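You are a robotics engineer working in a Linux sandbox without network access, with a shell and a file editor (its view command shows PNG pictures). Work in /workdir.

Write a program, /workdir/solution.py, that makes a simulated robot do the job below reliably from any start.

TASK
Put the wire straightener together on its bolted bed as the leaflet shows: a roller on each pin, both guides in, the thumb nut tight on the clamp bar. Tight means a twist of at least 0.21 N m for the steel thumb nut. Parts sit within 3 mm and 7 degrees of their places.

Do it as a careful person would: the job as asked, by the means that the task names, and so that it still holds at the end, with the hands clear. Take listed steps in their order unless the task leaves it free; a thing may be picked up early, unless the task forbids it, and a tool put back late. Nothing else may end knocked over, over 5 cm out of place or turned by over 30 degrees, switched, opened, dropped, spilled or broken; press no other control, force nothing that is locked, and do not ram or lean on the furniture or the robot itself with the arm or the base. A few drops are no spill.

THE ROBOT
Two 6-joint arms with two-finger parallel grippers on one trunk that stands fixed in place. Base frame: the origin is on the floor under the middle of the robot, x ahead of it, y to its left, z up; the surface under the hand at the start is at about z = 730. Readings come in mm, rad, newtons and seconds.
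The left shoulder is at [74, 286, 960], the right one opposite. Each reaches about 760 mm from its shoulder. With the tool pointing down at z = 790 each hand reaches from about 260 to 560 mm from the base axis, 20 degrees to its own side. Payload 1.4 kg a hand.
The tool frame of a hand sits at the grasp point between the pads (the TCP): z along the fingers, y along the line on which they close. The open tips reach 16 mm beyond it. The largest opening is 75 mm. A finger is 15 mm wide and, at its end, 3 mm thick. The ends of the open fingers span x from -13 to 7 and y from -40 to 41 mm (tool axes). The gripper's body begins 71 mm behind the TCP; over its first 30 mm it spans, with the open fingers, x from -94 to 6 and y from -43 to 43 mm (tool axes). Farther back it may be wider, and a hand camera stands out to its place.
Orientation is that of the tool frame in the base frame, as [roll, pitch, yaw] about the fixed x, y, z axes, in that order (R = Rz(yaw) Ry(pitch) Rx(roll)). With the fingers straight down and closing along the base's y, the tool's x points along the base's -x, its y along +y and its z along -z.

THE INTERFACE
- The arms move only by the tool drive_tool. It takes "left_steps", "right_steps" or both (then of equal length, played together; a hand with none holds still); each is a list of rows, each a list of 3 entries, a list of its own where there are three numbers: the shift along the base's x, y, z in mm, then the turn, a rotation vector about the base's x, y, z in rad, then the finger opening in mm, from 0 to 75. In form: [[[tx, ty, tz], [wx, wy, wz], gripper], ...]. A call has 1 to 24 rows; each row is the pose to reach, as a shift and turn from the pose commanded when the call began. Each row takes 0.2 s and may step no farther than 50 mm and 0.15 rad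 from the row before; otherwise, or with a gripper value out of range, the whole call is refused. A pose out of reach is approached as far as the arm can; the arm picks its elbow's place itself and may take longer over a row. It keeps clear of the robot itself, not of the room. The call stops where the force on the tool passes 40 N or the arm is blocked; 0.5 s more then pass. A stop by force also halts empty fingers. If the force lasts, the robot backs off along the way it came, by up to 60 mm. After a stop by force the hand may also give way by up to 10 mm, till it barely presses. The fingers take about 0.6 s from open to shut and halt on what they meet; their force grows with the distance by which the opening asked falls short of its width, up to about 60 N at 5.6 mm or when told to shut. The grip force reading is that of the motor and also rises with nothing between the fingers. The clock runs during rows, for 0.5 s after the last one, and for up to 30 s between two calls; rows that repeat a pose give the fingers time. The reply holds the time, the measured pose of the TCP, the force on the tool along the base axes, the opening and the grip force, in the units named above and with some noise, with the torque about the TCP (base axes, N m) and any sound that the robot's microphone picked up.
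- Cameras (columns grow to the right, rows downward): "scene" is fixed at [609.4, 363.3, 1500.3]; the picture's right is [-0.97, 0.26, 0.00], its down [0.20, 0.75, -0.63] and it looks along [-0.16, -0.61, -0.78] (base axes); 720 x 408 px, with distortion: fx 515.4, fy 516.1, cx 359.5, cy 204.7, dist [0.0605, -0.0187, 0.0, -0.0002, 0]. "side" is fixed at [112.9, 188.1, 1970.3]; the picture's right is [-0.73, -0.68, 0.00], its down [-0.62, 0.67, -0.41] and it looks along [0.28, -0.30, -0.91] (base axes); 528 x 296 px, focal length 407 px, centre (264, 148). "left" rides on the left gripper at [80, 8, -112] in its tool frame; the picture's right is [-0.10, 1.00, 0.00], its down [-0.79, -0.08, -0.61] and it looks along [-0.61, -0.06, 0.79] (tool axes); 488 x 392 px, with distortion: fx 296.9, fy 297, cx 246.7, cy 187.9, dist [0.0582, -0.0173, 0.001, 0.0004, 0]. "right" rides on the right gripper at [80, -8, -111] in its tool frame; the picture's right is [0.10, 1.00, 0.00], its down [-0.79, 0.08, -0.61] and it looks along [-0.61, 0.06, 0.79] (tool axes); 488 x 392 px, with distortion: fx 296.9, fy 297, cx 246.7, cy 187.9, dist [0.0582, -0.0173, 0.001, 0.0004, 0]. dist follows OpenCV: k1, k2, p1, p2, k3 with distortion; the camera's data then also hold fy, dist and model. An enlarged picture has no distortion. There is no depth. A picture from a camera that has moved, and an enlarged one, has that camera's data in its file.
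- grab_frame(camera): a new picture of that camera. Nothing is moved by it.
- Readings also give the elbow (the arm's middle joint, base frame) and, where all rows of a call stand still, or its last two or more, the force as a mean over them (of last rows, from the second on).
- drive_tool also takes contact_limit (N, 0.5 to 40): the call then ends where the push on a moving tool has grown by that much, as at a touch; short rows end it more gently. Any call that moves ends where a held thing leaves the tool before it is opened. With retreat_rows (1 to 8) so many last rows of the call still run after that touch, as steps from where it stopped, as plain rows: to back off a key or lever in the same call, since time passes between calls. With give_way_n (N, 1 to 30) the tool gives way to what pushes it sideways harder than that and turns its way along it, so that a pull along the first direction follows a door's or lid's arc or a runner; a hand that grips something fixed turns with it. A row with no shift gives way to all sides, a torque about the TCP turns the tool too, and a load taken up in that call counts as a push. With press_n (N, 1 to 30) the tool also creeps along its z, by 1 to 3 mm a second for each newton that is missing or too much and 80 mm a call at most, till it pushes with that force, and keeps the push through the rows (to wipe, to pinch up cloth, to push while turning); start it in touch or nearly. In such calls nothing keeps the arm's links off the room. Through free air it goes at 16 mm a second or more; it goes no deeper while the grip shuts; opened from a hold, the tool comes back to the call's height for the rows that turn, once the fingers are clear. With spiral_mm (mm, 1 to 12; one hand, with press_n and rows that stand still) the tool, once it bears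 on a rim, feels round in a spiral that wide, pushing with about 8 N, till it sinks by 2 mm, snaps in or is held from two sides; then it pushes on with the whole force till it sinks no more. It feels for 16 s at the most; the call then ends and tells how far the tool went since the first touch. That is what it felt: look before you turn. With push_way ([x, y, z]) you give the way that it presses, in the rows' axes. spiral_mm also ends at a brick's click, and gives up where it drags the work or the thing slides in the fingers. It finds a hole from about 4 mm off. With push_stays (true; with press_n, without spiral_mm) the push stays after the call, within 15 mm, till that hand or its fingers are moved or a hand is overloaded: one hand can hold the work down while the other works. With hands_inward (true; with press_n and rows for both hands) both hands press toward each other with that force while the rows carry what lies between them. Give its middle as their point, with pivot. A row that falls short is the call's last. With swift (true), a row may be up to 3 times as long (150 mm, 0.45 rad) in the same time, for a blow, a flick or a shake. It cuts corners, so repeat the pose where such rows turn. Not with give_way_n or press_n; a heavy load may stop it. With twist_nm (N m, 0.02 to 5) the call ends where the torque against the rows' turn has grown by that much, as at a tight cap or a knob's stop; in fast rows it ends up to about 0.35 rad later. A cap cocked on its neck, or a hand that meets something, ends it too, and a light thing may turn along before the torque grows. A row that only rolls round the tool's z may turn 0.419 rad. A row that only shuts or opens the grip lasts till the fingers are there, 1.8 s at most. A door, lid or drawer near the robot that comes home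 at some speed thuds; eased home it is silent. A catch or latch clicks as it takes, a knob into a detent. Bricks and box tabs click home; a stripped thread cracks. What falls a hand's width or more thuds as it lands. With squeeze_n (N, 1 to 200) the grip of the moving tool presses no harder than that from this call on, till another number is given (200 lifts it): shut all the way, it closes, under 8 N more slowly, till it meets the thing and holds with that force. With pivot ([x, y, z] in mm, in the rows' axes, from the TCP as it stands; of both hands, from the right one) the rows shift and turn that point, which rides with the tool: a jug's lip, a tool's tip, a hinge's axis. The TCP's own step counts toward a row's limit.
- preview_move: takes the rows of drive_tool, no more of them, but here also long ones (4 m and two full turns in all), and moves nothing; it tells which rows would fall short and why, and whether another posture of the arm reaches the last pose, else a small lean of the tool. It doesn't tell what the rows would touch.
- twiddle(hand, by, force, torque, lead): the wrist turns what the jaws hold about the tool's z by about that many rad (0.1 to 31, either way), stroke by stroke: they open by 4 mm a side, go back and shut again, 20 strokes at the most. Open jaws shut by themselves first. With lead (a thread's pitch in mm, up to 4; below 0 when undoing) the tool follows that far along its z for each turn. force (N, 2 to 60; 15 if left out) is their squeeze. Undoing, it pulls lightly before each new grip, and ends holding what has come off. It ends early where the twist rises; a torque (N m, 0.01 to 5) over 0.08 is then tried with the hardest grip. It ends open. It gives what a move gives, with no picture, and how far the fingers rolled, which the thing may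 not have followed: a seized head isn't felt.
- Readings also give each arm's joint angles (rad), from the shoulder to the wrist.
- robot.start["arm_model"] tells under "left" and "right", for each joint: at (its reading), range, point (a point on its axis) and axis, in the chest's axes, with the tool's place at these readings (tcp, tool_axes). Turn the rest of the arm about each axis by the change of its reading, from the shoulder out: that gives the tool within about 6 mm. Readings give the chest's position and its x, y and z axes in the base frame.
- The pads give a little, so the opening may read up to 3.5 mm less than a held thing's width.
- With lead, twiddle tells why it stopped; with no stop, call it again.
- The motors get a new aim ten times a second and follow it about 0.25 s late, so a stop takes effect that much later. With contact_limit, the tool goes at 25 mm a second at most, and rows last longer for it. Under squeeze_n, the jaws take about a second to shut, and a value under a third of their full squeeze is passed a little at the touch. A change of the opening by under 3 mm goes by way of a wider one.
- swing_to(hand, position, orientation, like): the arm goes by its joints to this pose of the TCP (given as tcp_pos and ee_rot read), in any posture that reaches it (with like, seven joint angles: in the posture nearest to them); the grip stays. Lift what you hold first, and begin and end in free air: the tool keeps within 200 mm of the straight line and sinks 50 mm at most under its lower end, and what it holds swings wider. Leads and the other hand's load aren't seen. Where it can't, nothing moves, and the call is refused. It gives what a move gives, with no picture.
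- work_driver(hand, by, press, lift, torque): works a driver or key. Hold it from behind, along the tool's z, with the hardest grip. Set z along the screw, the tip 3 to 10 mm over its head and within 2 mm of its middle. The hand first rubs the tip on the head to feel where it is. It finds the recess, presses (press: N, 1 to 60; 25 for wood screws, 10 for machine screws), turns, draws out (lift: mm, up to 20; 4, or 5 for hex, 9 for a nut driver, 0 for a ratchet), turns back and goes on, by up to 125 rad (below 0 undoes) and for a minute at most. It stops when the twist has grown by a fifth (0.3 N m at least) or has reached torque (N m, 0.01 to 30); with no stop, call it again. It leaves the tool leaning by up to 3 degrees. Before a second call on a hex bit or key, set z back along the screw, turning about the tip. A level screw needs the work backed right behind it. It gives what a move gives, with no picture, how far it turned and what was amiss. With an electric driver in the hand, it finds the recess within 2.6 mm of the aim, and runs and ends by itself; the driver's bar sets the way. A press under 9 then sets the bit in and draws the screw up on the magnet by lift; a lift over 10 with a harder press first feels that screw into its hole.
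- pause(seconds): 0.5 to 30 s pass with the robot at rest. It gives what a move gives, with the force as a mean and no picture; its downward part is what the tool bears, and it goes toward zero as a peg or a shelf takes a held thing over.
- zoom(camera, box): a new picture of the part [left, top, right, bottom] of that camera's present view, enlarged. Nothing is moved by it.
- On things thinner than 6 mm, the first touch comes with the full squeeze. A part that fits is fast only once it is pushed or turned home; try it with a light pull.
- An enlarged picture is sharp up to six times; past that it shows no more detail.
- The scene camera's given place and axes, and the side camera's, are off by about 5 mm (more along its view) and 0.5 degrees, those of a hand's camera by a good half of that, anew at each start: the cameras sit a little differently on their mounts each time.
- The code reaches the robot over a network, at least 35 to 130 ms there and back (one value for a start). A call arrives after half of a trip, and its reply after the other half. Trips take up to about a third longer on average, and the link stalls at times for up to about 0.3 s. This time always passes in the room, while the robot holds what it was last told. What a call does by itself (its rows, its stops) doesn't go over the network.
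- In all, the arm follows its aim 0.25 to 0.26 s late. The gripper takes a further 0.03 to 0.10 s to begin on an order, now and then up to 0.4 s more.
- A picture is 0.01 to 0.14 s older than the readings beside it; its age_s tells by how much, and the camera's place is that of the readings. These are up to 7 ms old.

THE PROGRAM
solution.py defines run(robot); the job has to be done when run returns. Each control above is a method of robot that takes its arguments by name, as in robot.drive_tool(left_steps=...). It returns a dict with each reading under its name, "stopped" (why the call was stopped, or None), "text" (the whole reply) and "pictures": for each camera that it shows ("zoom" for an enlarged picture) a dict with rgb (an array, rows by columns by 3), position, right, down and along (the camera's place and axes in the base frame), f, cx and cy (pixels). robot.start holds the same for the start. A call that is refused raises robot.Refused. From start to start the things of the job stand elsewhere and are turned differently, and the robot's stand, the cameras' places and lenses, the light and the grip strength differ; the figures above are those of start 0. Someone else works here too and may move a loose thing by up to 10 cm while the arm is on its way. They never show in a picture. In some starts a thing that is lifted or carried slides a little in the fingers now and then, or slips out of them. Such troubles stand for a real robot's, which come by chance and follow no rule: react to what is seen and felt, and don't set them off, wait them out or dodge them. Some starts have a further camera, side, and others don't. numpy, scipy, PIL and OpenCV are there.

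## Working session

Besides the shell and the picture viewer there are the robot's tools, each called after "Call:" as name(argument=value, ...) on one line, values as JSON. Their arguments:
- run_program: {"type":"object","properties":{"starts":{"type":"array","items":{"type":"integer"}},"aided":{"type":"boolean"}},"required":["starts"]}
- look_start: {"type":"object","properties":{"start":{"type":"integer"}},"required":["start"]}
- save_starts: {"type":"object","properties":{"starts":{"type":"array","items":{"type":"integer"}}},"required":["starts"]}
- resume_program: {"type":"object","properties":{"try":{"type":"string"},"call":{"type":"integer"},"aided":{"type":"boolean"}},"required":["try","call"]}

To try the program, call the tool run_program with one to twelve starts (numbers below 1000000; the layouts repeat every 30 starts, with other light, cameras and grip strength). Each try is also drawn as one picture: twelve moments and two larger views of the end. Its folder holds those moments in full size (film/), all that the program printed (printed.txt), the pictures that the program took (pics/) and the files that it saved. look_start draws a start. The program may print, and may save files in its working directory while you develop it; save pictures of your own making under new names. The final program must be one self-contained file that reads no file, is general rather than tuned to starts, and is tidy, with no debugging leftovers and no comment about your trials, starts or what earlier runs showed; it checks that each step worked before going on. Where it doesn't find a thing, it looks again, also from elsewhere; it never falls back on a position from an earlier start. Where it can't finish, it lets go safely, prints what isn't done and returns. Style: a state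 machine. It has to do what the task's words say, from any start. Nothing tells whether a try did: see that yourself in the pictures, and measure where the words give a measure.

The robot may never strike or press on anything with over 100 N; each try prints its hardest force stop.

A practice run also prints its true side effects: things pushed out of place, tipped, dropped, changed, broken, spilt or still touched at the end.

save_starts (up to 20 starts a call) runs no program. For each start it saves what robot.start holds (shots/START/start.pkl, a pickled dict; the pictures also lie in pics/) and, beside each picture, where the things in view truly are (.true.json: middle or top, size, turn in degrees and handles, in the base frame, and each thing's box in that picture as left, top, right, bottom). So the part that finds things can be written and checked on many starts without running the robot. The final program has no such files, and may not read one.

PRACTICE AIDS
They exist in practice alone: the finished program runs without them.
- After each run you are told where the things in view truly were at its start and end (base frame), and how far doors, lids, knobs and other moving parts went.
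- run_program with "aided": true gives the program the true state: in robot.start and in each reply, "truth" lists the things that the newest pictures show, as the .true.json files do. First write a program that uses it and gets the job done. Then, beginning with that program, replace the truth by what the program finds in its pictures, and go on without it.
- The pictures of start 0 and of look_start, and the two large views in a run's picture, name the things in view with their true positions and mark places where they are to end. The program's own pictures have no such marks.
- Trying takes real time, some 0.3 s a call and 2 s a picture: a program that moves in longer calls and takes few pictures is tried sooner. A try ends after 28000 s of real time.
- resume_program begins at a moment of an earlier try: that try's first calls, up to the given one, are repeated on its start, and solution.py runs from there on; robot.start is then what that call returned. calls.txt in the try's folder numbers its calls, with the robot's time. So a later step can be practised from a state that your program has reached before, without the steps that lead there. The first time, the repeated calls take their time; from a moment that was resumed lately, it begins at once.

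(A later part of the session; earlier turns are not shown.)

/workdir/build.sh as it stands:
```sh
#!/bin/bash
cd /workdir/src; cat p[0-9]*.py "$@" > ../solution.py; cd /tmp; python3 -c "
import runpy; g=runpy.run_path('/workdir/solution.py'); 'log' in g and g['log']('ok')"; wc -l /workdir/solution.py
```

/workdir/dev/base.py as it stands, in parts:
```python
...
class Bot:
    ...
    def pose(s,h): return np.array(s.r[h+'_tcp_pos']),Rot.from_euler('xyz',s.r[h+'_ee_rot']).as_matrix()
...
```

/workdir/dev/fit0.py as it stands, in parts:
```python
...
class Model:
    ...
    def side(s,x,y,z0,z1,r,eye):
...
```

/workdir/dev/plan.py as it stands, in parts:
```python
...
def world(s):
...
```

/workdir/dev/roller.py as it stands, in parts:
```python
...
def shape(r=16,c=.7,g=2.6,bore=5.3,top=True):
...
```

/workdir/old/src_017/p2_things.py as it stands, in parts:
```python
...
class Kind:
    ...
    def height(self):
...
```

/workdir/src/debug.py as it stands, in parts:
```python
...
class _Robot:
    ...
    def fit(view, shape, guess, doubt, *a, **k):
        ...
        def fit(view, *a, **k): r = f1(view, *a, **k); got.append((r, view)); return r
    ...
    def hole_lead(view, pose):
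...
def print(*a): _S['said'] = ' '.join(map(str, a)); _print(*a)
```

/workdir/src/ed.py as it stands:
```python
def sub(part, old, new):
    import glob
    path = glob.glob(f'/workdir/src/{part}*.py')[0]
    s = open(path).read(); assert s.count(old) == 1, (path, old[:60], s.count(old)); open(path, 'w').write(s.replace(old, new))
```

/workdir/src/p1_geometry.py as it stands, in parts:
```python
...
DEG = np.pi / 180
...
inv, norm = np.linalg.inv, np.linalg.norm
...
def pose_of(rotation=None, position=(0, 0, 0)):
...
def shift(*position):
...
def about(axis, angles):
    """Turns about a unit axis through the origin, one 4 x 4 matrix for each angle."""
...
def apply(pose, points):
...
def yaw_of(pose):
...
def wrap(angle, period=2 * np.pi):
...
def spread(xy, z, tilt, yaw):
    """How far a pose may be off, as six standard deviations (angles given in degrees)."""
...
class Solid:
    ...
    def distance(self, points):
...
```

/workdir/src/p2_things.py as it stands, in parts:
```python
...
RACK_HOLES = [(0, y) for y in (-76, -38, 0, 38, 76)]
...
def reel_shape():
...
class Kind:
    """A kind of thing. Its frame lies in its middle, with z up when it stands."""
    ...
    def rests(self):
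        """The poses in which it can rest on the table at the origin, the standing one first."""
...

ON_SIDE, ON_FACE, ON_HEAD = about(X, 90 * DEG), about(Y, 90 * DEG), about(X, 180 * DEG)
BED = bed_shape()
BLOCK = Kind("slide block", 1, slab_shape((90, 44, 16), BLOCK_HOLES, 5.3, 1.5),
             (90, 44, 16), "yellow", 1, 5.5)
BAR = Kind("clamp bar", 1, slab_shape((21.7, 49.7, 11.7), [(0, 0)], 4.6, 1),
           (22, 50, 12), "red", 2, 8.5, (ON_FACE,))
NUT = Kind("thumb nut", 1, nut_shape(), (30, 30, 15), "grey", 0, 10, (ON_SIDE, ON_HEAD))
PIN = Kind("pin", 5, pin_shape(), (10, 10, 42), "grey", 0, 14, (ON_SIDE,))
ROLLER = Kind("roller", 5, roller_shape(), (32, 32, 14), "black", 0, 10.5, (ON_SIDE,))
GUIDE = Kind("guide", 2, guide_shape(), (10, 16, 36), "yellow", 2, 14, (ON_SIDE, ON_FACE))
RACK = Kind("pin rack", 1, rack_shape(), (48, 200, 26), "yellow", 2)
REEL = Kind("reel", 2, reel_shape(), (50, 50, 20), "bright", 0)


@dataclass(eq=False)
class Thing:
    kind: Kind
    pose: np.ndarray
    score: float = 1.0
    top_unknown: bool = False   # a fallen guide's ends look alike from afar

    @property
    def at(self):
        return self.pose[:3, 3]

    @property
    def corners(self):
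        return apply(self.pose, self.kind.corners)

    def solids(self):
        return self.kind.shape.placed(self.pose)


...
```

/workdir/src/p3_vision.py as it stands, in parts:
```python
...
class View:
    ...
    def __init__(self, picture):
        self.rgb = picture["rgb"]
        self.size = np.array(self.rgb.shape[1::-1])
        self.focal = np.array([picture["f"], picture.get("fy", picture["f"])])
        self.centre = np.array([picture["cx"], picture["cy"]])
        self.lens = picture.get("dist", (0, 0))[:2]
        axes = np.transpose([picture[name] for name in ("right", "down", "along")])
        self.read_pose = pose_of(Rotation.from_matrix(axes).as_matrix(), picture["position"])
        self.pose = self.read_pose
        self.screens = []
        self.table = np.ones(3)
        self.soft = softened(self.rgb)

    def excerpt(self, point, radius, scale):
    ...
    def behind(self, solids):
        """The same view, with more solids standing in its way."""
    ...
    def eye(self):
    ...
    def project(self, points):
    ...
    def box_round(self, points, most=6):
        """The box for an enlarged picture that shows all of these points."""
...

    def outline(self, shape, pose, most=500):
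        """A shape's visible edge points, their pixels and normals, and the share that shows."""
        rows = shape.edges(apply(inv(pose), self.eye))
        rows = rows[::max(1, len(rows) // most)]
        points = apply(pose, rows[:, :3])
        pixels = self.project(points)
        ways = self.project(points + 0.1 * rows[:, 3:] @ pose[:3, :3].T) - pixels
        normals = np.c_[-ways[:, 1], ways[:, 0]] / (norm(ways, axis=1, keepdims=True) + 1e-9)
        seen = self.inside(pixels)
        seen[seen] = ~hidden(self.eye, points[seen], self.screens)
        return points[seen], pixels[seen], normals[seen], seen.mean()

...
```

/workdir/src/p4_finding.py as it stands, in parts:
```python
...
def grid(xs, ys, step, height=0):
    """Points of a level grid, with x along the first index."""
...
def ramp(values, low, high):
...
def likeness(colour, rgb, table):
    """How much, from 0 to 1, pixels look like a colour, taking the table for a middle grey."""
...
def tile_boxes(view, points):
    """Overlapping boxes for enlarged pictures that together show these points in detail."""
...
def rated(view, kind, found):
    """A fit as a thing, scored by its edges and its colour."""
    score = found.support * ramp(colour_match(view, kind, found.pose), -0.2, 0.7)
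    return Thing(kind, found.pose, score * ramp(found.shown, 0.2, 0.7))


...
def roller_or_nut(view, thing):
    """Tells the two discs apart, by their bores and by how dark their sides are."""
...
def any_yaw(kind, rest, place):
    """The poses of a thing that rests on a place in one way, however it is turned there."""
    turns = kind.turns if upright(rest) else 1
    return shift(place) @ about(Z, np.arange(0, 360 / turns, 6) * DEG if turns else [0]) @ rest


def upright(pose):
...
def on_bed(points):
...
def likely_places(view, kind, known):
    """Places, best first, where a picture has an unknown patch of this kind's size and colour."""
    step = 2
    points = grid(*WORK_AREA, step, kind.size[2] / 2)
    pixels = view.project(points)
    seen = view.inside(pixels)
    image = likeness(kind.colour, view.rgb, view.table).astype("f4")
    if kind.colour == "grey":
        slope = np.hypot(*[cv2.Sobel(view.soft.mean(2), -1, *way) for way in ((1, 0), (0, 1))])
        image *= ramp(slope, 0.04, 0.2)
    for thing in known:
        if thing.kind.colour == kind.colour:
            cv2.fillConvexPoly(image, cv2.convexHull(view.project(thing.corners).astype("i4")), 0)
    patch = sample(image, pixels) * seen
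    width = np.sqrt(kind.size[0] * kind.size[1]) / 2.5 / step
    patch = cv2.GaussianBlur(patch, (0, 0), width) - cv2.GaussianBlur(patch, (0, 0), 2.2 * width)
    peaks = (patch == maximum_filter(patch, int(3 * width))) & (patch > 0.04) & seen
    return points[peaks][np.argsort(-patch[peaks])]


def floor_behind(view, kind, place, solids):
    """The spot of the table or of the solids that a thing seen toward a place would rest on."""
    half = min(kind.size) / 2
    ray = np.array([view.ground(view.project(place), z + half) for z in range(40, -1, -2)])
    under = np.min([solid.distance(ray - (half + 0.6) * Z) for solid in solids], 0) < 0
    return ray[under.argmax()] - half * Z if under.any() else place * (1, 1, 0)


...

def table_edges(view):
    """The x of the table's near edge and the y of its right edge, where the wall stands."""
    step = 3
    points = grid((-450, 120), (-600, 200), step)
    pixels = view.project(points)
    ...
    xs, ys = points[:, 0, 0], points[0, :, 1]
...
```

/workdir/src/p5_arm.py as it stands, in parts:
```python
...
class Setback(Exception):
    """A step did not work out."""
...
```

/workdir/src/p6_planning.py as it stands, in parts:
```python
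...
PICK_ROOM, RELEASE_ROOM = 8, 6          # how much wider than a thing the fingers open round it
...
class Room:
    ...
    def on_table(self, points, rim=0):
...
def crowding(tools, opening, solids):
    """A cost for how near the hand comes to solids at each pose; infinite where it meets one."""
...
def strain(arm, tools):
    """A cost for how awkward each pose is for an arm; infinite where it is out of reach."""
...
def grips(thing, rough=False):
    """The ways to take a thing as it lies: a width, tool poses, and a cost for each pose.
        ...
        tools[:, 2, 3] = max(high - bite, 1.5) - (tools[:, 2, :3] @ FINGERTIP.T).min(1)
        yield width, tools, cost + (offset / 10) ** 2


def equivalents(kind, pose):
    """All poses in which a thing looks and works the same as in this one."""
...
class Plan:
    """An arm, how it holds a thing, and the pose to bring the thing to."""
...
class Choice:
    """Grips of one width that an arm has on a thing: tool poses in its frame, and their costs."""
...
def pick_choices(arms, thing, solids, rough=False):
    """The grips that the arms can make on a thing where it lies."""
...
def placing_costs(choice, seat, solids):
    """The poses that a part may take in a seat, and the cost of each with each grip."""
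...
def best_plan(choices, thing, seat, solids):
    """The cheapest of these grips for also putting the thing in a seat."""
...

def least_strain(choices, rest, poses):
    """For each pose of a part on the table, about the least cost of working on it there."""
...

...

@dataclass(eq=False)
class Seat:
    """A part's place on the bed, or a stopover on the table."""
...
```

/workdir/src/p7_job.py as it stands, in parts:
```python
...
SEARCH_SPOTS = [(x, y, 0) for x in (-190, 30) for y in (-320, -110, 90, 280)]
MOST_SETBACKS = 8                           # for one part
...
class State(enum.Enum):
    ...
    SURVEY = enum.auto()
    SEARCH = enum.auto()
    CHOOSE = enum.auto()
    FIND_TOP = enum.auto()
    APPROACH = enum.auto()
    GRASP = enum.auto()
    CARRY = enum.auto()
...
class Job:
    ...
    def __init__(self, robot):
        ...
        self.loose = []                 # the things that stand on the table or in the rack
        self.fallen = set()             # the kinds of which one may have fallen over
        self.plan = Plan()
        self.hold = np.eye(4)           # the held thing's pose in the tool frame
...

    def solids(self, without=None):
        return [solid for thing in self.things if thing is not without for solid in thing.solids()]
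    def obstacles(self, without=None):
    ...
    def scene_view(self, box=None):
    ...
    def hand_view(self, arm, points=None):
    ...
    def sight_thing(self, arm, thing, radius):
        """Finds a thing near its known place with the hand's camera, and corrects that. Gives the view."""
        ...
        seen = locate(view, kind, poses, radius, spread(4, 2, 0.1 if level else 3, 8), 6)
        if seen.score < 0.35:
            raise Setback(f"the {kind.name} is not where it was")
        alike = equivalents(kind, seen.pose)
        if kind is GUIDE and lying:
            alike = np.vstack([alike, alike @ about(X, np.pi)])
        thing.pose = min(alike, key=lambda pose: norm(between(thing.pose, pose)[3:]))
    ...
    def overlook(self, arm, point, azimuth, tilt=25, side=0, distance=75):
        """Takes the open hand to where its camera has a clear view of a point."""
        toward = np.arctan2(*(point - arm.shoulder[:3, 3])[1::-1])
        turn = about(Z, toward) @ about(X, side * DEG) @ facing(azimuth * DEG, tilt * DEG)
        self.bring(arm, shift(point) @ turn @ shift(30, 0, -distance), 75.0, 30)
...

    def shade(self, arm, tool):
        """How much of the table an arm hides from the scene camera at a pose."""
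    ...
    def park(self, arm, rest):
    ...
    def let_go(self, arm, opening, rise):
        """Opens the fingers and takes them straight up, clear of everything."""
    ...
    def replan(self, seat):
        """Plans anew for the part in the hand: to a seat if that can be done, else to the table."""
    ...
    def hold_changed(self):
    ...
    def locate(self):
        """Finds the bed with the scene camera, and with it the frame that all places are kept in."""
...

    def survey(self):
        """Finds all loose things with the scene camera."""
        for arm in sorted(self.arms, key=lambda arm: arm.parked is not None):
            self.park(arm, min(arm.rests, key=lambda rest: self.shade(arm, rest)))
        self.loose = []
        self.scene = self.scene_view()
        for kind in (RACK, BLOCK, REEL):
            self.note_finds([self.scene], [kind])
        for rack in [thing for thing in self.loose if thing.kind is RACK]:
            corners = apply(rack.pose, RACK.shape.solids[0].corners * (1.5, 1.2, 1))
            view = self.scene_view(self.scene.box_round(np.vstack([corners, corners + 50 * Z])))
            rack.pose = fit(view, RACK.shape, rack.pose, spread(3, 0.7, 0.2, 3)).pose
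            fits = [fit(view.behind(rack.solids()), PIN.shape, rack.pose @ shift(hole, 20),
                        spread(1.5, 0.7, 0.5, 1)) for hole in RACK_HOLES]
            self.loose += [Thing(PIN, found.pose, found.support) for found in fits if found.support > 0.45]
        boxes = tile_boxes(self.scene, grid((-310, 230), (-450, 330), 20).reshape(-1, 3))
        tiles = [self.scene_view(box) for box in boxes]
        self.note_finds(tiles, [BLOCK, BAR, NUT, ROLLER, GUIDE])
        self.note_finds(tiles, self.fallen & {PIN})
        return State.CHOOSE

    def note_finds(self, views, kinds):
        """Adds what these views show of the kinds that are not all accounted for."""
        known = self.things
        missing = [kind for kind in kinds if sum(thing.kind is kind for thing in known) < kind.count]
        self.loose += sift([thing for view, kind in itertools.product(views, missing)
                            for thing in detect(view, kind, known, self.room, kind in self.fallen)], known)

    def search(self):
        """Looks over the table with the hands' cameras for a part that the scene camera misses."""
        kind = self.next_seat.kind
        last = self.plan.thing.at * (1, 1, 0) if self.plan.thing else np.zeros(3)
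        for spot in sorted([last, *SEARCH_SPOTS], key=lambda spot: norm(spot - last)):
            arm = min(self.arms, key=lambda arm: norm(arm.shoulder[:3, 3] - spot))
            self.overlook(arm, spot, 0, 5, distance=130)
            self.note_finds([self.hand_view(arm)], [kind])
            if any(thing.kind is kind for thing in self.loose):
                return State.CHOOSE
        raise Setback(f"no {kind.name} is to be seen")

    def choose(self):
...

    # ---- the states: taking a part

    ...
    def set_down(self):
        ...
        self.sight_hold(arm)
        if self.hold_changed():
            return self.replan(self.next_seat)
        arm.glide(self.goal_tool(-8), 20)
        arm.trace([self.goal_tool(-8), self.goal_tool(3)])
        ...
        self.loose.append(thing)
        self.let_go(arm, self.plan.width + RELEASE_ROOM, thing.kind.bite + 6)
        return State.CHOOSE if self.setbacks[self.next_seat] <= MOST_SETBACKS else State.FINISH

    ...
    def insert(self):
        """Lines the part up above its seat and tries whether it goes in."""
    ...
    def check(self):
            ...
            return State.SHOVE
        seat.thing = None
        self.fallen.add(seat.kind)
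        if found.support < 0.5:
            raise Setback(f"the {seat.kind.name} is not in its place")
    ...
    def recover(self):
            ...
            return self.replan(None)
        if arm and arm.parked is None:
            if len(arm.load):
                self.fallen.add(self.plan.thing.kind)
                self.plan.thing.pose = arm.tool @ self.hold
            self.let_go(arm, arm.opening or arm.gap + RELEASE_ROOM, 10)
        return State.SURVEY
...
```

```bash
cd /workdir && cp -r src old/src_025 && cat > /tmp/e1.py <<'EOF'
import sys; sys.path.insert(0,'/workdir/src')
from ed import sub
# ---- things
sub('p2','''ON_SIDE, ON_FACE, ON_HEAD = about(X, 90 * DEG), about(Y, 90 * DEG), about(X, 180 * DEG)
''','''ON_SIDE, ON_HEAD = about(X, 90 * DEG), about(X, 180 * DEG)
ON_FACE = ON_SIDE @ about(Z, 90 * DEG)
''')
sub('p2','''REEL = Kind("reel", 2, reel_shape(), (50, 50, 20), "bright", 0)
''','''REEL = Kind("reel", 2, reel_shape(), (50, 50, 20), "bright", 0)
PARTS = [BLOCK, BAR, NUT, ROLLER, GUIDE, PIN]
''')
sub('p2','''    top_unknown: bool = False   # a fallen guide's ends look alike from afar
''','''    seen_from: np.ndarray = None
    top_unknown: bool = False   # a fallen guide's ends look alike but for its hole
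''')
# ---- vision
sub('p3','''        self.table = np.ones(3)
''','''        self.table = np.ones(3)
        self.fresh = 1.0                # how much each pixel may show a thing that has moved
''')
sub('p3','''    def outline(self, shape, pose, most=500):''','''    def silhouette(self, corners):
        """A mask of the pixels that a body with these corners covers."""
        hull = cv2.convexHull(self.project(corners).astype("i4"))
        return cv2.fillConvexPoly(np.zeros(self.rgb.shape[:2], "f4"), hull, 1)

    def outline(self, shape, pose, most=500):''')
# ---- finding
sub('p4','''    return Thing(kind, found.pose, score * ramp(found.shown, 0.2, 0.7))''','''    return Thing(kind, found.pose, score * ramp(found.shown, 0.2, 0.7), view.eye)''')
sub('p4','''    turns = kind.turns if upright(rest) else 1
''','''    turns = kind.turns if abs(rest[2, 2]) > 0.999 else 1
''')
sub('p4','''    image = likeness(kind.colour, view.rgb, view.table).astype("f4")
''','''    image = (likeness(kind.colour, view.rgb, view.table) * view.fresh).astype("f4")
''')
sub('p4','''            cv2.fillConvexPoly(image, cv2.convexHull(view.project(thing.corners).astype("i4")), 0)
''','''            image *= 1 - view.silhouette(thing.corners)
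''')
s=open('/workdir/src/p4_finding.py').read()
a=s.index('def floor_behind'); b=s.index('def table_edges')
s=s[:a]+'''def toward(eye, point, height):
    """Where the ray from an eye through a point comes to a height."""
    return eye + (point - eye) * (height - eye[2]) / (point[2] - eye[2])


def footings(eye, point, half, solids, margin):
    """The spots on the table and on top of solids where a thing with this half height could
    rest and be seen toward a point, the highest first."""
    spots = {0: toward(eye, point, half) - half * Z}
    for solid in solids:
        top = solid.corners[:, 2].max()
        spot = toward(eye, point, top + half) - half * Z
        if top < 45 and solid.distance(spot - Z) < margin:
            spots[round(top / 2)] = spot
    return [spots[level] for level in sorted(spots, reverse=True)]


def detect(view, kind, known, room, fallen):
    """What seems to be of this kind in a picture, besides the known things. One that may have
    fallen is looked for in every way to rest, and on other things too."""
    solids = BED.solids + [solid for thing in known for solid in thing.solids()]
    view = view.behind(solids)
    places = likely_places(view, kind, known)
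    places = places[room.on_table(places)]
    if fallen:
        guesses = [(rest, spot) for place in places[:kind.count + 3] for rest in kind.rests
                   for spot in footings(view.eye, place, rest[2, 3], solids, 3)]
    else:
        guesses = [(kind.rests[0], place * (1, 1, 0)) for place in places[~on_bed(places)][:kind.count + 3]]
    found = [locate(view, kind, any_yaw(kind, rest, spot), 8 + max(kind.size) / 4,
                    spread(5, 3, 8, 15) if spot[2] > 1 else spread(5, 0.7, 0.2, 15)) for rest, spot in guesses]
    if kind in (ROLLER, NUT) and not fallen:
        found = [roller_or_nut(view, thing) for thing in found]
    return [thing for thing in found if room.on_table(thing.at)]


def in_both(views, kind, poses, doubt):
    """The match for a thing near these poses that two views bear out best."""
    found = []
    for first, second in (views, views[::-1]):
        one = locate(first, kind, poses, 16, doubt)
        two = locate(second, kind, [one.pose], 2 * doubt[2] + 3, doubt)
        for _ in range(3 if doubt[2] > 1 else 0):
            one = locate(first, kind, [two.pose], 2 * doubt[2], doubt, 2)
            two = locate(second, kind, [one.pose], 2 * doubt[2], doubt, 2)
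        found.append(Thing(kind, two.pose, np.sqrt(one.score * two.score)))
    return max(found, key=lambda thing: thing.score)


def closer_look(views, kind, lead, solids):
    """How a thing of this kind lies where a lead was seen, by two views from near by: level on
    the table or on something else, or failing that, leaning on something."""
    guesses = [(rest, spot) for rest in kind.rests
               for spot in footings(lead.seen_from, lead.at, rest[2, 3], solids, 12)]
    found = [in_both(views, kind, any_yaw(kind, *guess), spread(5, 0.5, 0.1, 15)) for guess in guesses]
    if max(thing.score for thing in found) < 0.7:
        for rest, spot in [guess for guess in guesses if guess[1][2] > 1]:
            middle = toward(lead.seen_from, lead.at, rest[2, 3] + 0.7 * spot[2])
            poses = np.vstack([any_yaw(kind, about(X, lean * DEG) @ pose_of(rest[:3, :3]), middle)
                               for lean in (15, 35)])
            found.append(in_both(views, kind, poses, spread(5, 4, 10, 15)))
            found[-1].score -= 0.08
    return max(found, key=lambda thing: thing.score)


def overlap(one, other):
    """Whether two things would take up the same space. A pin may stand in the other's hole."""
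    pairs = ((one, other), (other, one))
    if any(a.kind is PIN and upright(a.pose) and b.kind in (RACK, BLOCK, ROLLER) for a, b in pairs):
        return False
    return any((solid.distance(np.vstack([b.at, 0.3 * b.at + 0.7 * b.corners])) < 0).any()
               for a, b in pairs for solid in a.solids())


def sift(found, known, least=0.45, spare=0):
    """The best of the finds, as many as are missing of each kind and none within another."""
    kept = list(known)
    for thing in sorted(found, key=lambda thing: -thing.score):
        enough = sum(other.kind is thing.kind for other in kept) >= thing.kind.count + spare
        if thing.score > least and not enough and not any(overlap(thing, other) for other in kept):
            kept.append(thing)
    return kept[len(known):]


'''+s[b:]
open('/workdir/src/p4_finding.py','w').write(s)
# ---- planning
sub('p6','''        yield width, tools, cost + (offset / 10) ** 2
''','''        grazing = (tilt > 26 * DEG) & (not upright(pose))
        yield width, tools, cost + (offset / 10) ** 2 + 15 * grazing
''')
s=open('/workdir/src/p6_planning.py').read()
a=s.index('def least_strain'); b=s.index('@dataclass(eq=False)\nclass Seat')
s=s[:a]+'''def table_costs(choice, rest):
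    """The cost of each grip on a part that rests on the bare table in this way."""
    tools = rest @ choice.grips
    costs = np.where(tools[:, 2, 2] < -0.45, choice.costs, np.inf)
    able = np.isfinite(costs)
    if able.any():
        costs[able] += crowding(tools[able], choice.width + PICK_ROOM, [])
    return costs


def least_strain(choices, rest, poses):
    """For each pose of a part on the table, about the least cost of working on it there."""
    least = np.full(len(poses), np.inf)
    for choice in choices:
        costs = table_costs(choice, rest)
        for i in np.argsort(costs)[:min(10, np.isfinite(costs).sum())]:
            least = np.minimum(least, costs[i] + strain(choice.arm, poses @ choice.grips[i]))
    return least


def stopover_plan(choices, arms, thing, seat, solids, room):
    """The best way to set a part down, with one of these grips, on a free place of the table:
    standing, so that it can go on to its seat, or else lying so that it can be stood up."""
    kind = thing.kind
    spots = grid((-230, 100), (-300, 271), 30).reshape(-1, 3)
    free = np.min([solid.distance(spots + 4 * Z) for solid in solids], 0) - norm(kind.size) / 2
    able = (free > 10) & room.on_table(spots, 70)
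    places = np.array([shift(spot) @ about(Z, np.arange(0, 360, 15) * DEG) for spot in spots[able]])
    alike = equivalents(kind, np.eye(4))[::1 if kind.turns else 36]
    inward = [Choice(c.arm, c.width, (alike[:, None] @ c.grips).reshape(-1, 4, 4),
                     np.tile(c.costs, len(alike))) for c in choices]
    best = Plan()
    for rest in kind.rests[:1] if upright(thing.pose) else kind.rests:
        onward = [Choice(arm, width, inv(rest) @ tools, costs)
                  for arm in arms for width, tools, costs in grips(Thing(kind, rest))]
        for choice in onward:
            choice.costs = (placing_costs(choice, seat, solids)[1].min(0) if upright(rest)
                            else table_costs(choice, kind.rests[0]) + 15)
        poses = (places @ rest).reshape(-1, 4, 4)
        later = np.minimum(least_strain(onward, rest, poses), 60).reshape(len(places), -1)
        costs = least_strain(inward, rest, poses).reshape(later.shape) + later
        costs += 3 * np.exp(-free[able, None] / 20)
        for spot in np.argsort(costs.min(1))[:8]:
            yaw = costs[spot].argmin()
            stop = Thing(kind, places[spot, yaw] @ rest)
            plan = best_plan(choices, thing, Seat(kind, stop.pose, 0, 0), solids)
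            if plan.arm and upright(rest):
                plan.cost += min(best_plan(pick_choices(arms, stop, solids), stop, seat, solids).cost, 40)
            else:
                plan.cost += later[spot, yaw]
            best = min(best, plan, key=lambda plan: plan.cost)
    return best


'''+s[b:]
open('/workdir/src/p6_planning.py','w').write(s)
# ---- job
sub('p7','''    SEARCH = enum.auto()
    CHOOSE = enum.auto()
    FIND_TOP = enum.auto()
''','''    SEARCH = enum.auto()
    CONFIRM = enum.auto()
    FIND_TOP = enum.auto()
    CHOOSE = enum.auto()
''')
sub('p7','''        self.fallen = set()             # the kinds of which one may have fallen over
''','''        self.leads = []                 # what may be a missing part, till it is seen from near by
        self.unsearched = []            # the stretches of the table that the hands have yet to look at
        self.first_tiles = []           # the scene camera's pictures from before anything was moved
        self.first_places = []          # the corners of the parts in them
''')
sub('p7','''    def solids(self, without=None):''','''    def missing(self, kinds):
        """Those of these kinds that are not all accounted for."""
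        return [kind for kind in kinds if sum(thing.kind is kind for thing in self.things) < kind.count]

    def solids(self, without=None):''')
sub('p7','''        if seen.score < 0.35:
            raise Setback(f"the {kind.name} is not where it was")
''','''        if seen.score < 0.35:
            if lying and not first:
                return view
            raise Setback(f"the {kind.name} is not where it was")
''')
sub('p7','''    def shade(self, arm, tool):''','''    def nearest_arm(self, point):
        return min(self.arms, key=lambda arm: norm(arm.shoulder[:3, 3] - point))

    def shade(self, arm, tool):''')
s=open('/workdir/src/p7_job.py').read()
a=s.index('    def survey(self):'); b=s.index('    # ---- the states: taking a part')
s=s[:a]+'''    def survey(self):
        """Finds the loose things with the scene camera. After the first time it looks only for
        those that have moved, and these count as no more than leads."""
        for arm in sorted(self.arms, key=lambda arm: arm.parked is not None):
            self.park(arm, min(arm.rests, key=lambda rest: self.shade(arm, rest)))
        self.scene = self.scene_view()
        boxes = tile_boxes(self.scene, grid((-310, 230), (-450, 330), 20).reshape(-1, 3))
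        tiles = [self.scene_view(box) for box in boxes]
        if self.first_tiles:
            self.forget_moved(tiles)
        for kind in (RACK, BLOCK, REEL):
            self.loose += sift(self.finds([self.scene], [kind], fallen=False), self.things)
        pins = [pin for rack in self.loose if rack.kind is RACK for pin in self.pins_in(rack)]
        if self.first_tiles:
            self.leads = sift(pins + self.finds(tiles, PARTS, fallen=True), self.things, 0.3, 2)
        else:
            self.loose += sift(pins, self.things)
            self.loose += sift(self.finds(tiles, PARTS[:-1], fallen=False), self.things)
            self.first_tiles = tiles
            self.first_places = [thing.corners for thing in self.loose if thing.kind in PARTS]
        last = self.plan.thing.at * (1, 1, 0) if self.plan.thing else np.zeros(3)
        self.unsearched = sorted([last, *SEARCH_SPOTS], key=lambda spot: norm(spot - last))
        return State.CHOOSE

    def forget_moved(self, tiles):
        """Marks what has changed in these pictures since the first, and forgets the things there."""
        for tile, first in zip(tiles, self.first_tiles):
            tile.fresh = ramp(norm(tile.soft - first.soft, axis=2), 0.02, 0.12)
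        for thing in list(self.loose):
            if np.concatenate([[0], *[tile.fresh[tile.silhouette(thing.corners) > 0] for tile in tiles]]).mean() > 0.2:
                self.loose.remove(thing)
        for tile, corners in itertools.product(tiles, self.first_places):
            tile.fresh = np.maximum(tile.fresh, tile.silhouette(corners))

    def finds(self, views, kinds, fallen):
        """What these views show of those of these kinds that are not all accounted for."""
        return [thing for view, kind in itertools.product(views, self.missing(kinds))
                for thing in detect(view, kind, self.things, self.room, fallen)]

    def pins_in(self, rack):
        """What an enlarged picture of the rack shows in each of its holes."""
        corners = apply(rack.pose, RACK.shape.solids[0].corners * (1.5, 1.2, 1))
        view = self.scene_view(self.scene.box_round(np.vstack([corners, corners + 50 * Z])))
        rack.pose = fit(view, RACK.shape, rack.pose, spread(3, 0.7, 0.2, 3)).pose
        fits = [fit(view.behind(rack.solids()), PIN.shape, rack.pose @ shift(hole, 20),
                    spread(1.5, 0.7, 0.5, 1)) for hole in RACK_HOLES]
        return [Thing(PIN, found.pose, found.support, view.eye) for found in fits]

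    def search(self):
        """Looks at one more stretch of the table with a hand's camera, for a missing part."""
        seat = self.next_seat
        if not self.unsearched:
            self.setbacks[seat] += 3
            raise Setback(f"no {seat.kind.name} is to be seen")
        spot = self.unsearched.pop(0)
        self.plan = Plan(arm=self.nearest_arm(spot))
        self.overlook(self.plan.arm, spot, 0, 5, distance=130)
        self.leads = sift(self.finds([self.hand_view(self.plan.arm)], [seat.kind], fallen=True), self.things, 0.5, 1)
        return State.CHOOSE

    def confirm(self):
        """Looks at a lead from two sides, to see whether a missing part is there and how it lies."""
        lead = self.leads.pop(0)
        arm, solids, views = self.nearest_arm(lead.at), BED.solids + self.solids(), []
        self.plan = Plan(arm=arm)
        for azimuth in (-35, 35):
            self.overlook(arm, lead.at, azimuth, 5, distance=70)
            points = lead.at + (30 + max(lead.kind.size) / 2) * np.array([X, -X, Y, -Y])
            views.append(self.hand_view(arm, points).behind(solids))
        found = [closer_look(views, kind, lead, solids) for kind in self.missing(PARTS)]
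        for thing in sift(found, self.things):
            thing.top_unknown = thing.kind is GUIDE and not upright(thing.pose)
            self.loose.append(thing)
        return State.CHOOSE

    def find_top(self):
        """Tells the ends of a fallen guide apart by its hole, which lies nearer the top."""
        guide = next(thing for thing in self.loose if thing.top_unknown)
        arm = self.nearest_arm(guide.at)
        self.plan = Plan(arm=arm, thing=guide)
        outward = np.arctan2(*(guide.at - arm.shoulder[:3, 3])[1::-1])
        flat = abs(guide.pose[2, 0]) > 0.7
        azimuth = 0 if flat else np.clip(wrap(yaw_of(guide.pose) - outward, np.pi) / DEG, -70, 70)
        for tilt in (5, 15) if flat else (25, 15):
            self.overlook(arm, guide.at, azimuth, tilt, distance=55)
            lead = hole_lead(self.sight_thing(arm, guide, 14), guide.pose)
            if abs(lead) > 0.04:
                guide.pose = guide.pose @ about(X, np.pi * (lead < 0))
                guide.top_unknown = False
                return State.CHOOSE
        raise Setback("the guide's hole does not show")

    def choose(self):
        """Picks the next step: for a part, an arm and a grip, and if need be a stopover."""
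        seat = self.next_seat
        if seat is None:
            return State.INSPECT
        if seat.thing:
            self.plan = Plan(arm=self.plan.arm, thing=seat.thing, seat=seat)
            return State.TIGHTEN if seat.checked else State.CHECK
        self.leads = [lead for lead in self.leads if self.missing([lead.kind])
                      and not any(overlap(lead, thing) for thing in self.loose)]
        things = [thing for thing in self.loose if thing.kind is seat.kind]
        if self.leads:
            return State.CONFIRM
        if not things:
            return State.SEARCH
        if any(thing.top_unknown for thing in things):
            return State.FIND_TOP
        in_the_way = [thing for thing in things if on_bed(thing.at)]
        plans = self.plans_for(in_the_way, seat) or self.plans_for(things, seat)
        if not plans or self.setbacks[seat] > MOST_SETBACKS:
            raise Setback(f"no {seat.kind.name} can be brought to its place")
        self.plan = min(plans, key=lambda plan: plan.cost + 0.7 * (plan.arm is not self.plan.arm))
        self.setbacks[seat] += self.plan.seat is not seat
        return State.APPROACH

    def plans_for(self, things, seat):
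        """The ways to bring one of these things to a seat: straight, or else by a stopover."""
        pairs = [(thing, self.obstacles(thing)) for thing in things]
        plans = [best_plan(pick_choices([arm], thing, solids), thing, seat, solids)
                 for thing, solids in pairs if upright(thing.pose) for arm in self.arms]
        if not any(plan.arm for plan in plans):
            plans = [stopover_plan(pick_choices(self.arms, thing, solids, rough=True),
                                   self.arms, thing, seat, solids, self.room) for thing, solids in pairs]
        return [plan for plan in plans if plan.arm]

'''+s[b:]
open('/workdir/src/p7_job.py','w').write(s)
sub('p7','''        if self.hold_changed():
            return self.replan(self.next_seat)
''','''        if self.hold_changed():
            return self.replan(None)
''')
sub('p7','''        self.let_go(arm, self.plan.width + RELEASE_ROOM, thing.kind.bite + 6)
''','''        self.let_go(arm, self.plan.width + 2 * RELEASE_ROOM, thing.kind.bite + 6)
''')
sub('p7','''        seat.thing = None
        self.fallen.add(seat.kind)
''','''        seat.thing = None
''')
sub('p7','''        if arm and arm.parked is None:
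            if len(arm.load):
                self.fallen.add(self.plan.thing.kind)
                self.plan.thing.pose = arm.tool @ self.hold
''','''        self.loose = [thing for thing in self.loose if thing is not self.plan.thing]
        if arm and arm.parked is None:
            if len(arm.load):
                self.plan.thing.pose = arm.tool @ self.hold
''')
sub('p7','''        toward = np.arctan2(*(point - arm.shoulder[:3, 3])[1::-1])
        turn = about(Z, toward) @''','''        outward = np.arctan2(*(point - arm.shoulder[:3, 3])[1::-1])
        turn = about(Z, outward) @''')
EOF
python3 /tmp/e1.py && grep -n "fallen" src/p*.py src/debug.py; ./build.sh debug.py; ls runs | tail -30
```

```text
src/p2_things.py:135:    top_unknown: bool = False   # a fallen guide's ends look alike but for its hole
src/p4_finding.py:213:def detect(view, kind, known, room, fallen):
src/p4_finding.py:215:    fallen is looked for in every way to rest, and on other things too."""
src/p4_finding.py:220:    if fallen:
src/p4_finding.py:227:    if kind in (ROLLER, NUT) and not fallen:
src/p7_job.py:352:            self.loose += sift(self.finds([self.scene], [kind], fallen=False), self.things)
src/p7_job.py:355:            self.leads = sift(pins + self.finds(tiles, PARTS, fallen=True), self.things, 0.3, 2)
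src/p7_job.py:358:            self.loose += sift(self.finds(tiles, PARTS[:-1], fallen=False), self.things)
src/p7_job.py:375:    def finds(self, views, kinds, fallen):
src/p7_job.py:378:                for thing in detect(view, kind, self.things, self.room, fallen)]
src/p7_job.py:398:        self.leads = sift(self.finds([self.hand_view(self.plan.arm)], [seat.kind], fallen=True), self.things, 0.5, 1)
src/p7_job.py:417:        """Tells the ends of a fallen guide apart by its hole, which lies nearer the top."""
2383 /workdir/solution.py
017_start4
017_start5
018_start0
018_start1
018_start7
019_start0
019_start7
020_start0
020_start1
020_start12
020_start2
020_start4
020_start5
020_start7
020_start9
021_start0
021_start4
022_start1
022_start5
022_start7
022_start9
023_start4
024_start10
024_start13
024_start19
024_start3
024_start9
025_start0
025_start11
025_start17
```

```bash
cd /workdir && cat > dev/fallen_plan.py <<'EOF'
import sys;sys.path.insert(0,'/workdir/dev')
from plan import *
rng=np.random.default_rng(int(sys.argv[2]) if len(sys.argv)>2 else 0)
CASES=[(BAR,1),(NUT,1),(NUT,2),(PIN,1),(ROLLER,1),(GUIDE,1),(GUIDE,2)]
for s in map(int,sys.argv[1].split(',')):
  for kind,r in CASES:
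    job=world(s)
    last=[x for x in job.seats if x.kind is kind][-1]
    for seat in job.seats:
        if seat is last:break
        t=next(t for t in job.loose if t.kind is seat.kind);job.loose.remove(t);seat.thing=t;t.pose=seat.pose;seat.checked=True
    t=next(t for t in job.loose if t.kind is kind);home=t.at.copy()
    for _ in range(200):
        t.pose=shift(home[:2]+rng.normal(0,35,2),0)@about(Z,rng.uniform(0,6.28))@kind.rests[r]
        if min(sol.distance(t.corners).min() for sol in job.obstacles(t))>2 and job.room.on_table(t.at,20):break
    out=[f'{t.at[0]:.0f},{t.at[1]:.0f}']
    for step in range(6):
        t0=time.time()
        try:job.choose()
        except Setback as e:out.append('FAIL');break
        p=job.plan;T=lambda M:round(np.arcsin(np.clip(M[2,0],-1,1))/-DEG)
        out.append(f'[{p.arm.side[0]} w{p.width:.0f} {T(p.thing.pose@p.grip)}>{T(p.goal@p.grip)} {"SEAT" if p.seat is last else "up" if upright(p.seat.pose) else "lie"} /{p.cost:.0f} {time.time()-t0:.0f}s]')
        if p.seat is last:break
        t.pose=p.seat.pose
    print(s,kind.name.split()[-1],r,*out,flush=True)
EOF
(python3 dev/fallen_plan.py 0,4,9 > /tmp/o1.txt 2>&1 &) ; python3 dev/fallen_plan.py 11,13,17 > /tmp/o2.txt 2>&1; sleep 20; cat /tmp/o1.txt /tmp/o2.txt; head -30 runs/025_start0/calls.txt | cut -c1-200
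```

```text
0 bar 1 79,-166 [r w12 20>20 lie /60 0s] [l w50 10>10 lie /60 1s] [l w50 10>10 lie /60 1s] [l w50 10>10 lie /60 1s] [l w50 10>10 lie /60 1s] [l w50 10>10 lie /60 1s]
0 nut 1 88,-268 [r w15 25>25 lie /19 1s] [l w29 -40>50 up /6 5s] [l w29 30>30 SEAT /1 0s]
0 nut 2 130,-216 [r w29 50>-40 lie /41 1s] [r w15 0>10 lie /19 2s] [r w29 -40>50 up /8 4s] [r w29 30>30 SEAT /1 0s]
0 pin 1 43,-200 [r w10 15>15 lie /19 3s] [l w10 -35>55 up /6 7s] [l w10 15>15 SEAT /0 0s]
0 roller 1 -37,-337 [r w14 10>10 lie /60 2s] [r w14 10>10 lie /60 3s] [r w14 10>10 lie /60 3s] [r w14 10>10 lie /60 3s] [r w14 10>10 lie /60 3s] [r w14 10>10 lie /60 3s]
0 guide 1 95,80 [l w36 40>40 lie /37 0s] [l w10 -35>55 up /6 1s] [l w10 10>10 SEAT /0 0s]
0 guide 2 129,28 [l w36 50>50 lie /41 0s] [l w16 -35>55 up /7 1s] [l w16 10>10 SEAT /1 0s]
4 bar 1 -133,59 [l w12 10>10 lie /60 1s] [l w12 10>10 lie /60 1s] [l w12 10>10 lie /60 1s] [l w12 10>10 lie /60 1s] [l w12 10>10 lie /60 1s] [l w12 10>10 lie /60 1s]
4 nut 1 85,-208 [r w15 25>5 lie /20 1s] [r w29 -40>50 up /6 5s] [r w29 25>25 SEAT /0 0s]
4 nut 2 159,-213 [r w29 50>-40 lie /41 1s] [r w15 5>5 lie /19 1s] [r w29 5>5 lie /19 1s] [r w29 5>5 lie /19 1s] [r w29 5>5 lie /19 1s] [r w29 5>5 lie /19 1s]
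4 pin 1 86,-124 [r w10 25>25 lie /19 5s] [l w10 -35>55 up /6 10s] [l w10 20>20 SEAT /0 0s]
4 roller 1 -60,-258 [r w14 10>10 lie /60 2s] [r w14 10>10 lie /60 4s] [r w14 10>10 lie /60 4s] [r w14 10>10 lie /60 4s] [r w14 10>10 lie /60 4s] [r w14 10>10 lie /60 3s]
4 guide 1 -122,-337 [r w10 -35>55 up /7 1s] [l w10 15>15 SEAT /1 0s]
4 guide 2 -137,-251 [r w36 15>15 lie /18 1s] [l w16 -35>55 up /6 1s] [l w16 20>20 SEAT /1 0s]
9 bar 1 -136,-311 [r w50 20>20 lie /60 0s] [r w50 10>10 lie /60 1s] [r w50 10>10 lie /60 1s] [r w50 10>10 lie /60 1s] [r w50 10>10 lie /60 1s] [r w50 10>10 lie /60 1s]
9 nut 1 -131,57 [l w15 10>10 lie /19 2s] [l w29 -40>50 up /6 7s] [l w29 10>10 SEAT /0 1s]
9 nut 2 -95,115 [l w29 -40>50 lie /25 3s] [r w29 -40>50 up /6 9s] [l w29 10>10 SEAT /0 1s]
9 pin 1 56,-185 [l w42 25>5 lie /19 9s] [l w10 -35>55 up /5 7s] [l w10 10>10 SEAT /0 0s]
9 roller 1 -258,-75 [l w32 10>10 lie /60 2s] [l w32 10>10 lie /60 2s] [l w32 10>10 lie /60 2s] [l w32 10>10 lie /60 2s] [l w32 10>10 lie /60 2s] [l w32 10>10 lie /60 2s]
11 bar 1 -151,-399 [r w50 -30>-30 lie /67 0s] [r w50 -10>-10 lie /61 1s] [r w50 5>5 lie /60 1s] [r w50 10>10 lie /60 1s] [r w50 10>10 lie /60 1s] [r w50 10>10 lie /60 1s]
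11 nut 1 -118,-351 [r w15 25>15 lie /19 1s] [l w29 -40>50 up /6 5s] [l w29 25>25 SEAT /1 0s]
11 nut 2 -166,-354 [r w29 50>-40 lie /41 2s] [r w29 10>10 lie /20 1s] [r w29 -40>50 up /6 5s] [r w29 20>20 SEAT /0 0s]
11 pin 1 46,-142 [r w10 10>10 lie /18 8s] [r w10 -35>55 up /8 11s] [l w10 10>10 SEAT /0 0s]
11 roller 1 -154,79 [l w32 10>10 lie /60 3s] [l w32 10>10 lie /60 2s] [l w32 10>10 lie /60 2s] [l w32 10>10 lie /60 2s] [l w32 10>10 lie /60 2s] [l w32 10>10 lie /60 2s]
11 guide 1 -11,-267 [r w10 10>10 lie /18 1s] [l w10 -35>55 up /6 1s] [l w10 10>10 SEAT /0 0s]
11 guide 2 -117,-313 [r w36 10>10 lie /18 1s] [l w16 -35>55 up /6 1s] [l w16 10>10 SEAT /0 0s]
13 bar 1 -240,59 [r w50 10>10 lie /60 1s] [l w12 10>10 lie /60 0s] [l w12 10>10 lie /60 0s] [l w12 10>10 lie /60 0s] [l w12 10>10 lie /60 0s] [l w12 10>10 lie /60 0s]
13 nut 1 -113,47 [l w29 10>10 lie /19 1s] [l w29 -40>50 up /7 3s] [l w29 40>40 SEAT /2 0s]
13 nut 2 -115,100 [r w29 -40>50 lie /26 2s] [l w29 -40>50 up /7 3s] [l w29 40>40 SEAT /2 0s]
13 pin 1 82,-128 [r w10 35>35 lie /35 1s] [l w10 -35>55 up /6 7s] [l w10 20>20 SEAT /0 0s]
13 roller 1 -175,-40 [l w14 10>10 lie /60 3s] [l w14 10>10 lie /60 3s] [l w14 10>10 lie /60 3s] [l w14 10>10 lie /60 3s] [l w14 10>10 lie /60 3s] [l w14 10>10 lie /60 3s]
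13 guide 1 138,-182 [r w36 40>40 lie /38 0s] [r w10 -30>60 up /9 1s] [l w10 20>20 SEAT /1 0s]
13 guide 2 123,-97 FAIL
17 bar 1 -206,-299 [r w50 10>10 lie /60 0s] [r w50 10>10 lie /60 1s] [r w50 10>10 lie /60 0s] [r w50 10>10 lie /60 0s] [r w50 10>10 lie /60 0s] [r w50 10>10 lie /60 0s]
17 nut 1 -131,-24 [l w29 -40>50 up /9 4s] [r w29 25>25 SEAT /0 0s]
17 nut 2 -214,-69 [r w29 -40>48 lie /27 3s] [r w15 0>10 lie /19 1s] [r w15 10>10 lie /19 2s] [r w15 10>10 lie /19 2s] [r w15 10>10 lie /19 1s] [r w15 10>10 lie /19 2s]
17 pin 1 38,-208 [r w10 -35>55 up /7 9s] [r w10 15>15 SEAT /0 0s]
17 roller 1 -34,-314 [r w14 10>10 lie /60 2s] [r w14 10>10 lie /60 2s] [r w14 10>10 lie /60 2s] [r w14 10>10 lie /60 2s] [r w14 10>10 lie /60 2s] [r w14 10>10 lie /60 2s]
17 guide 1 -141,-15 [r w10 10>10 lie /18 1s] [r w10 -30>60 up /9 1s] [l w10 20>20 SEAT /1 0s]
17 guide 2 -103,67 [r w16 10>10 lie /18 1s] [r w16 10>10 lie /18 1s] [r w16 10>10 lie /18 1s] [r w16 10>10 lie /18 1s] [r w16 10>10 lie /18 1s] [r w16 10>10 lie /18 1s]
1 0.1 s grab_frame
2 0.7 s zoom
3 3.5 s drive_tool
4 6.7 s drive_tool
5 6.8 s grab_frame
6 9.8 s drive_tool
7 9.9 s grab_frame
8 14.5 s drive_tool
9 14.6 s grab_frame
10 18.0 s drive_tool
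11 18.1 s grab_frame
12 21.7 s drive_tool
13 21.8 s grab_frame
14 27.5 s drive_tool
15 28.6 s drive_tool
16 32.6 s drive_tool
17 32.7 s grab_frame
18 35.9 s drive_tool
19 36.0 s grab_frame
20 40.6 s drive_tool
21 40.8 s grab_frame
22 44.2 s drive_tool
23 44.3 s grab_frame
24 47.9 s drive_tool
25 48.0 s grab_frame
26 52.2 s drive_tool
27 56.0 s drive_tool
28 56.1 s grab_frame
29 57.8 s zoom
30 58.0 s zoom
```

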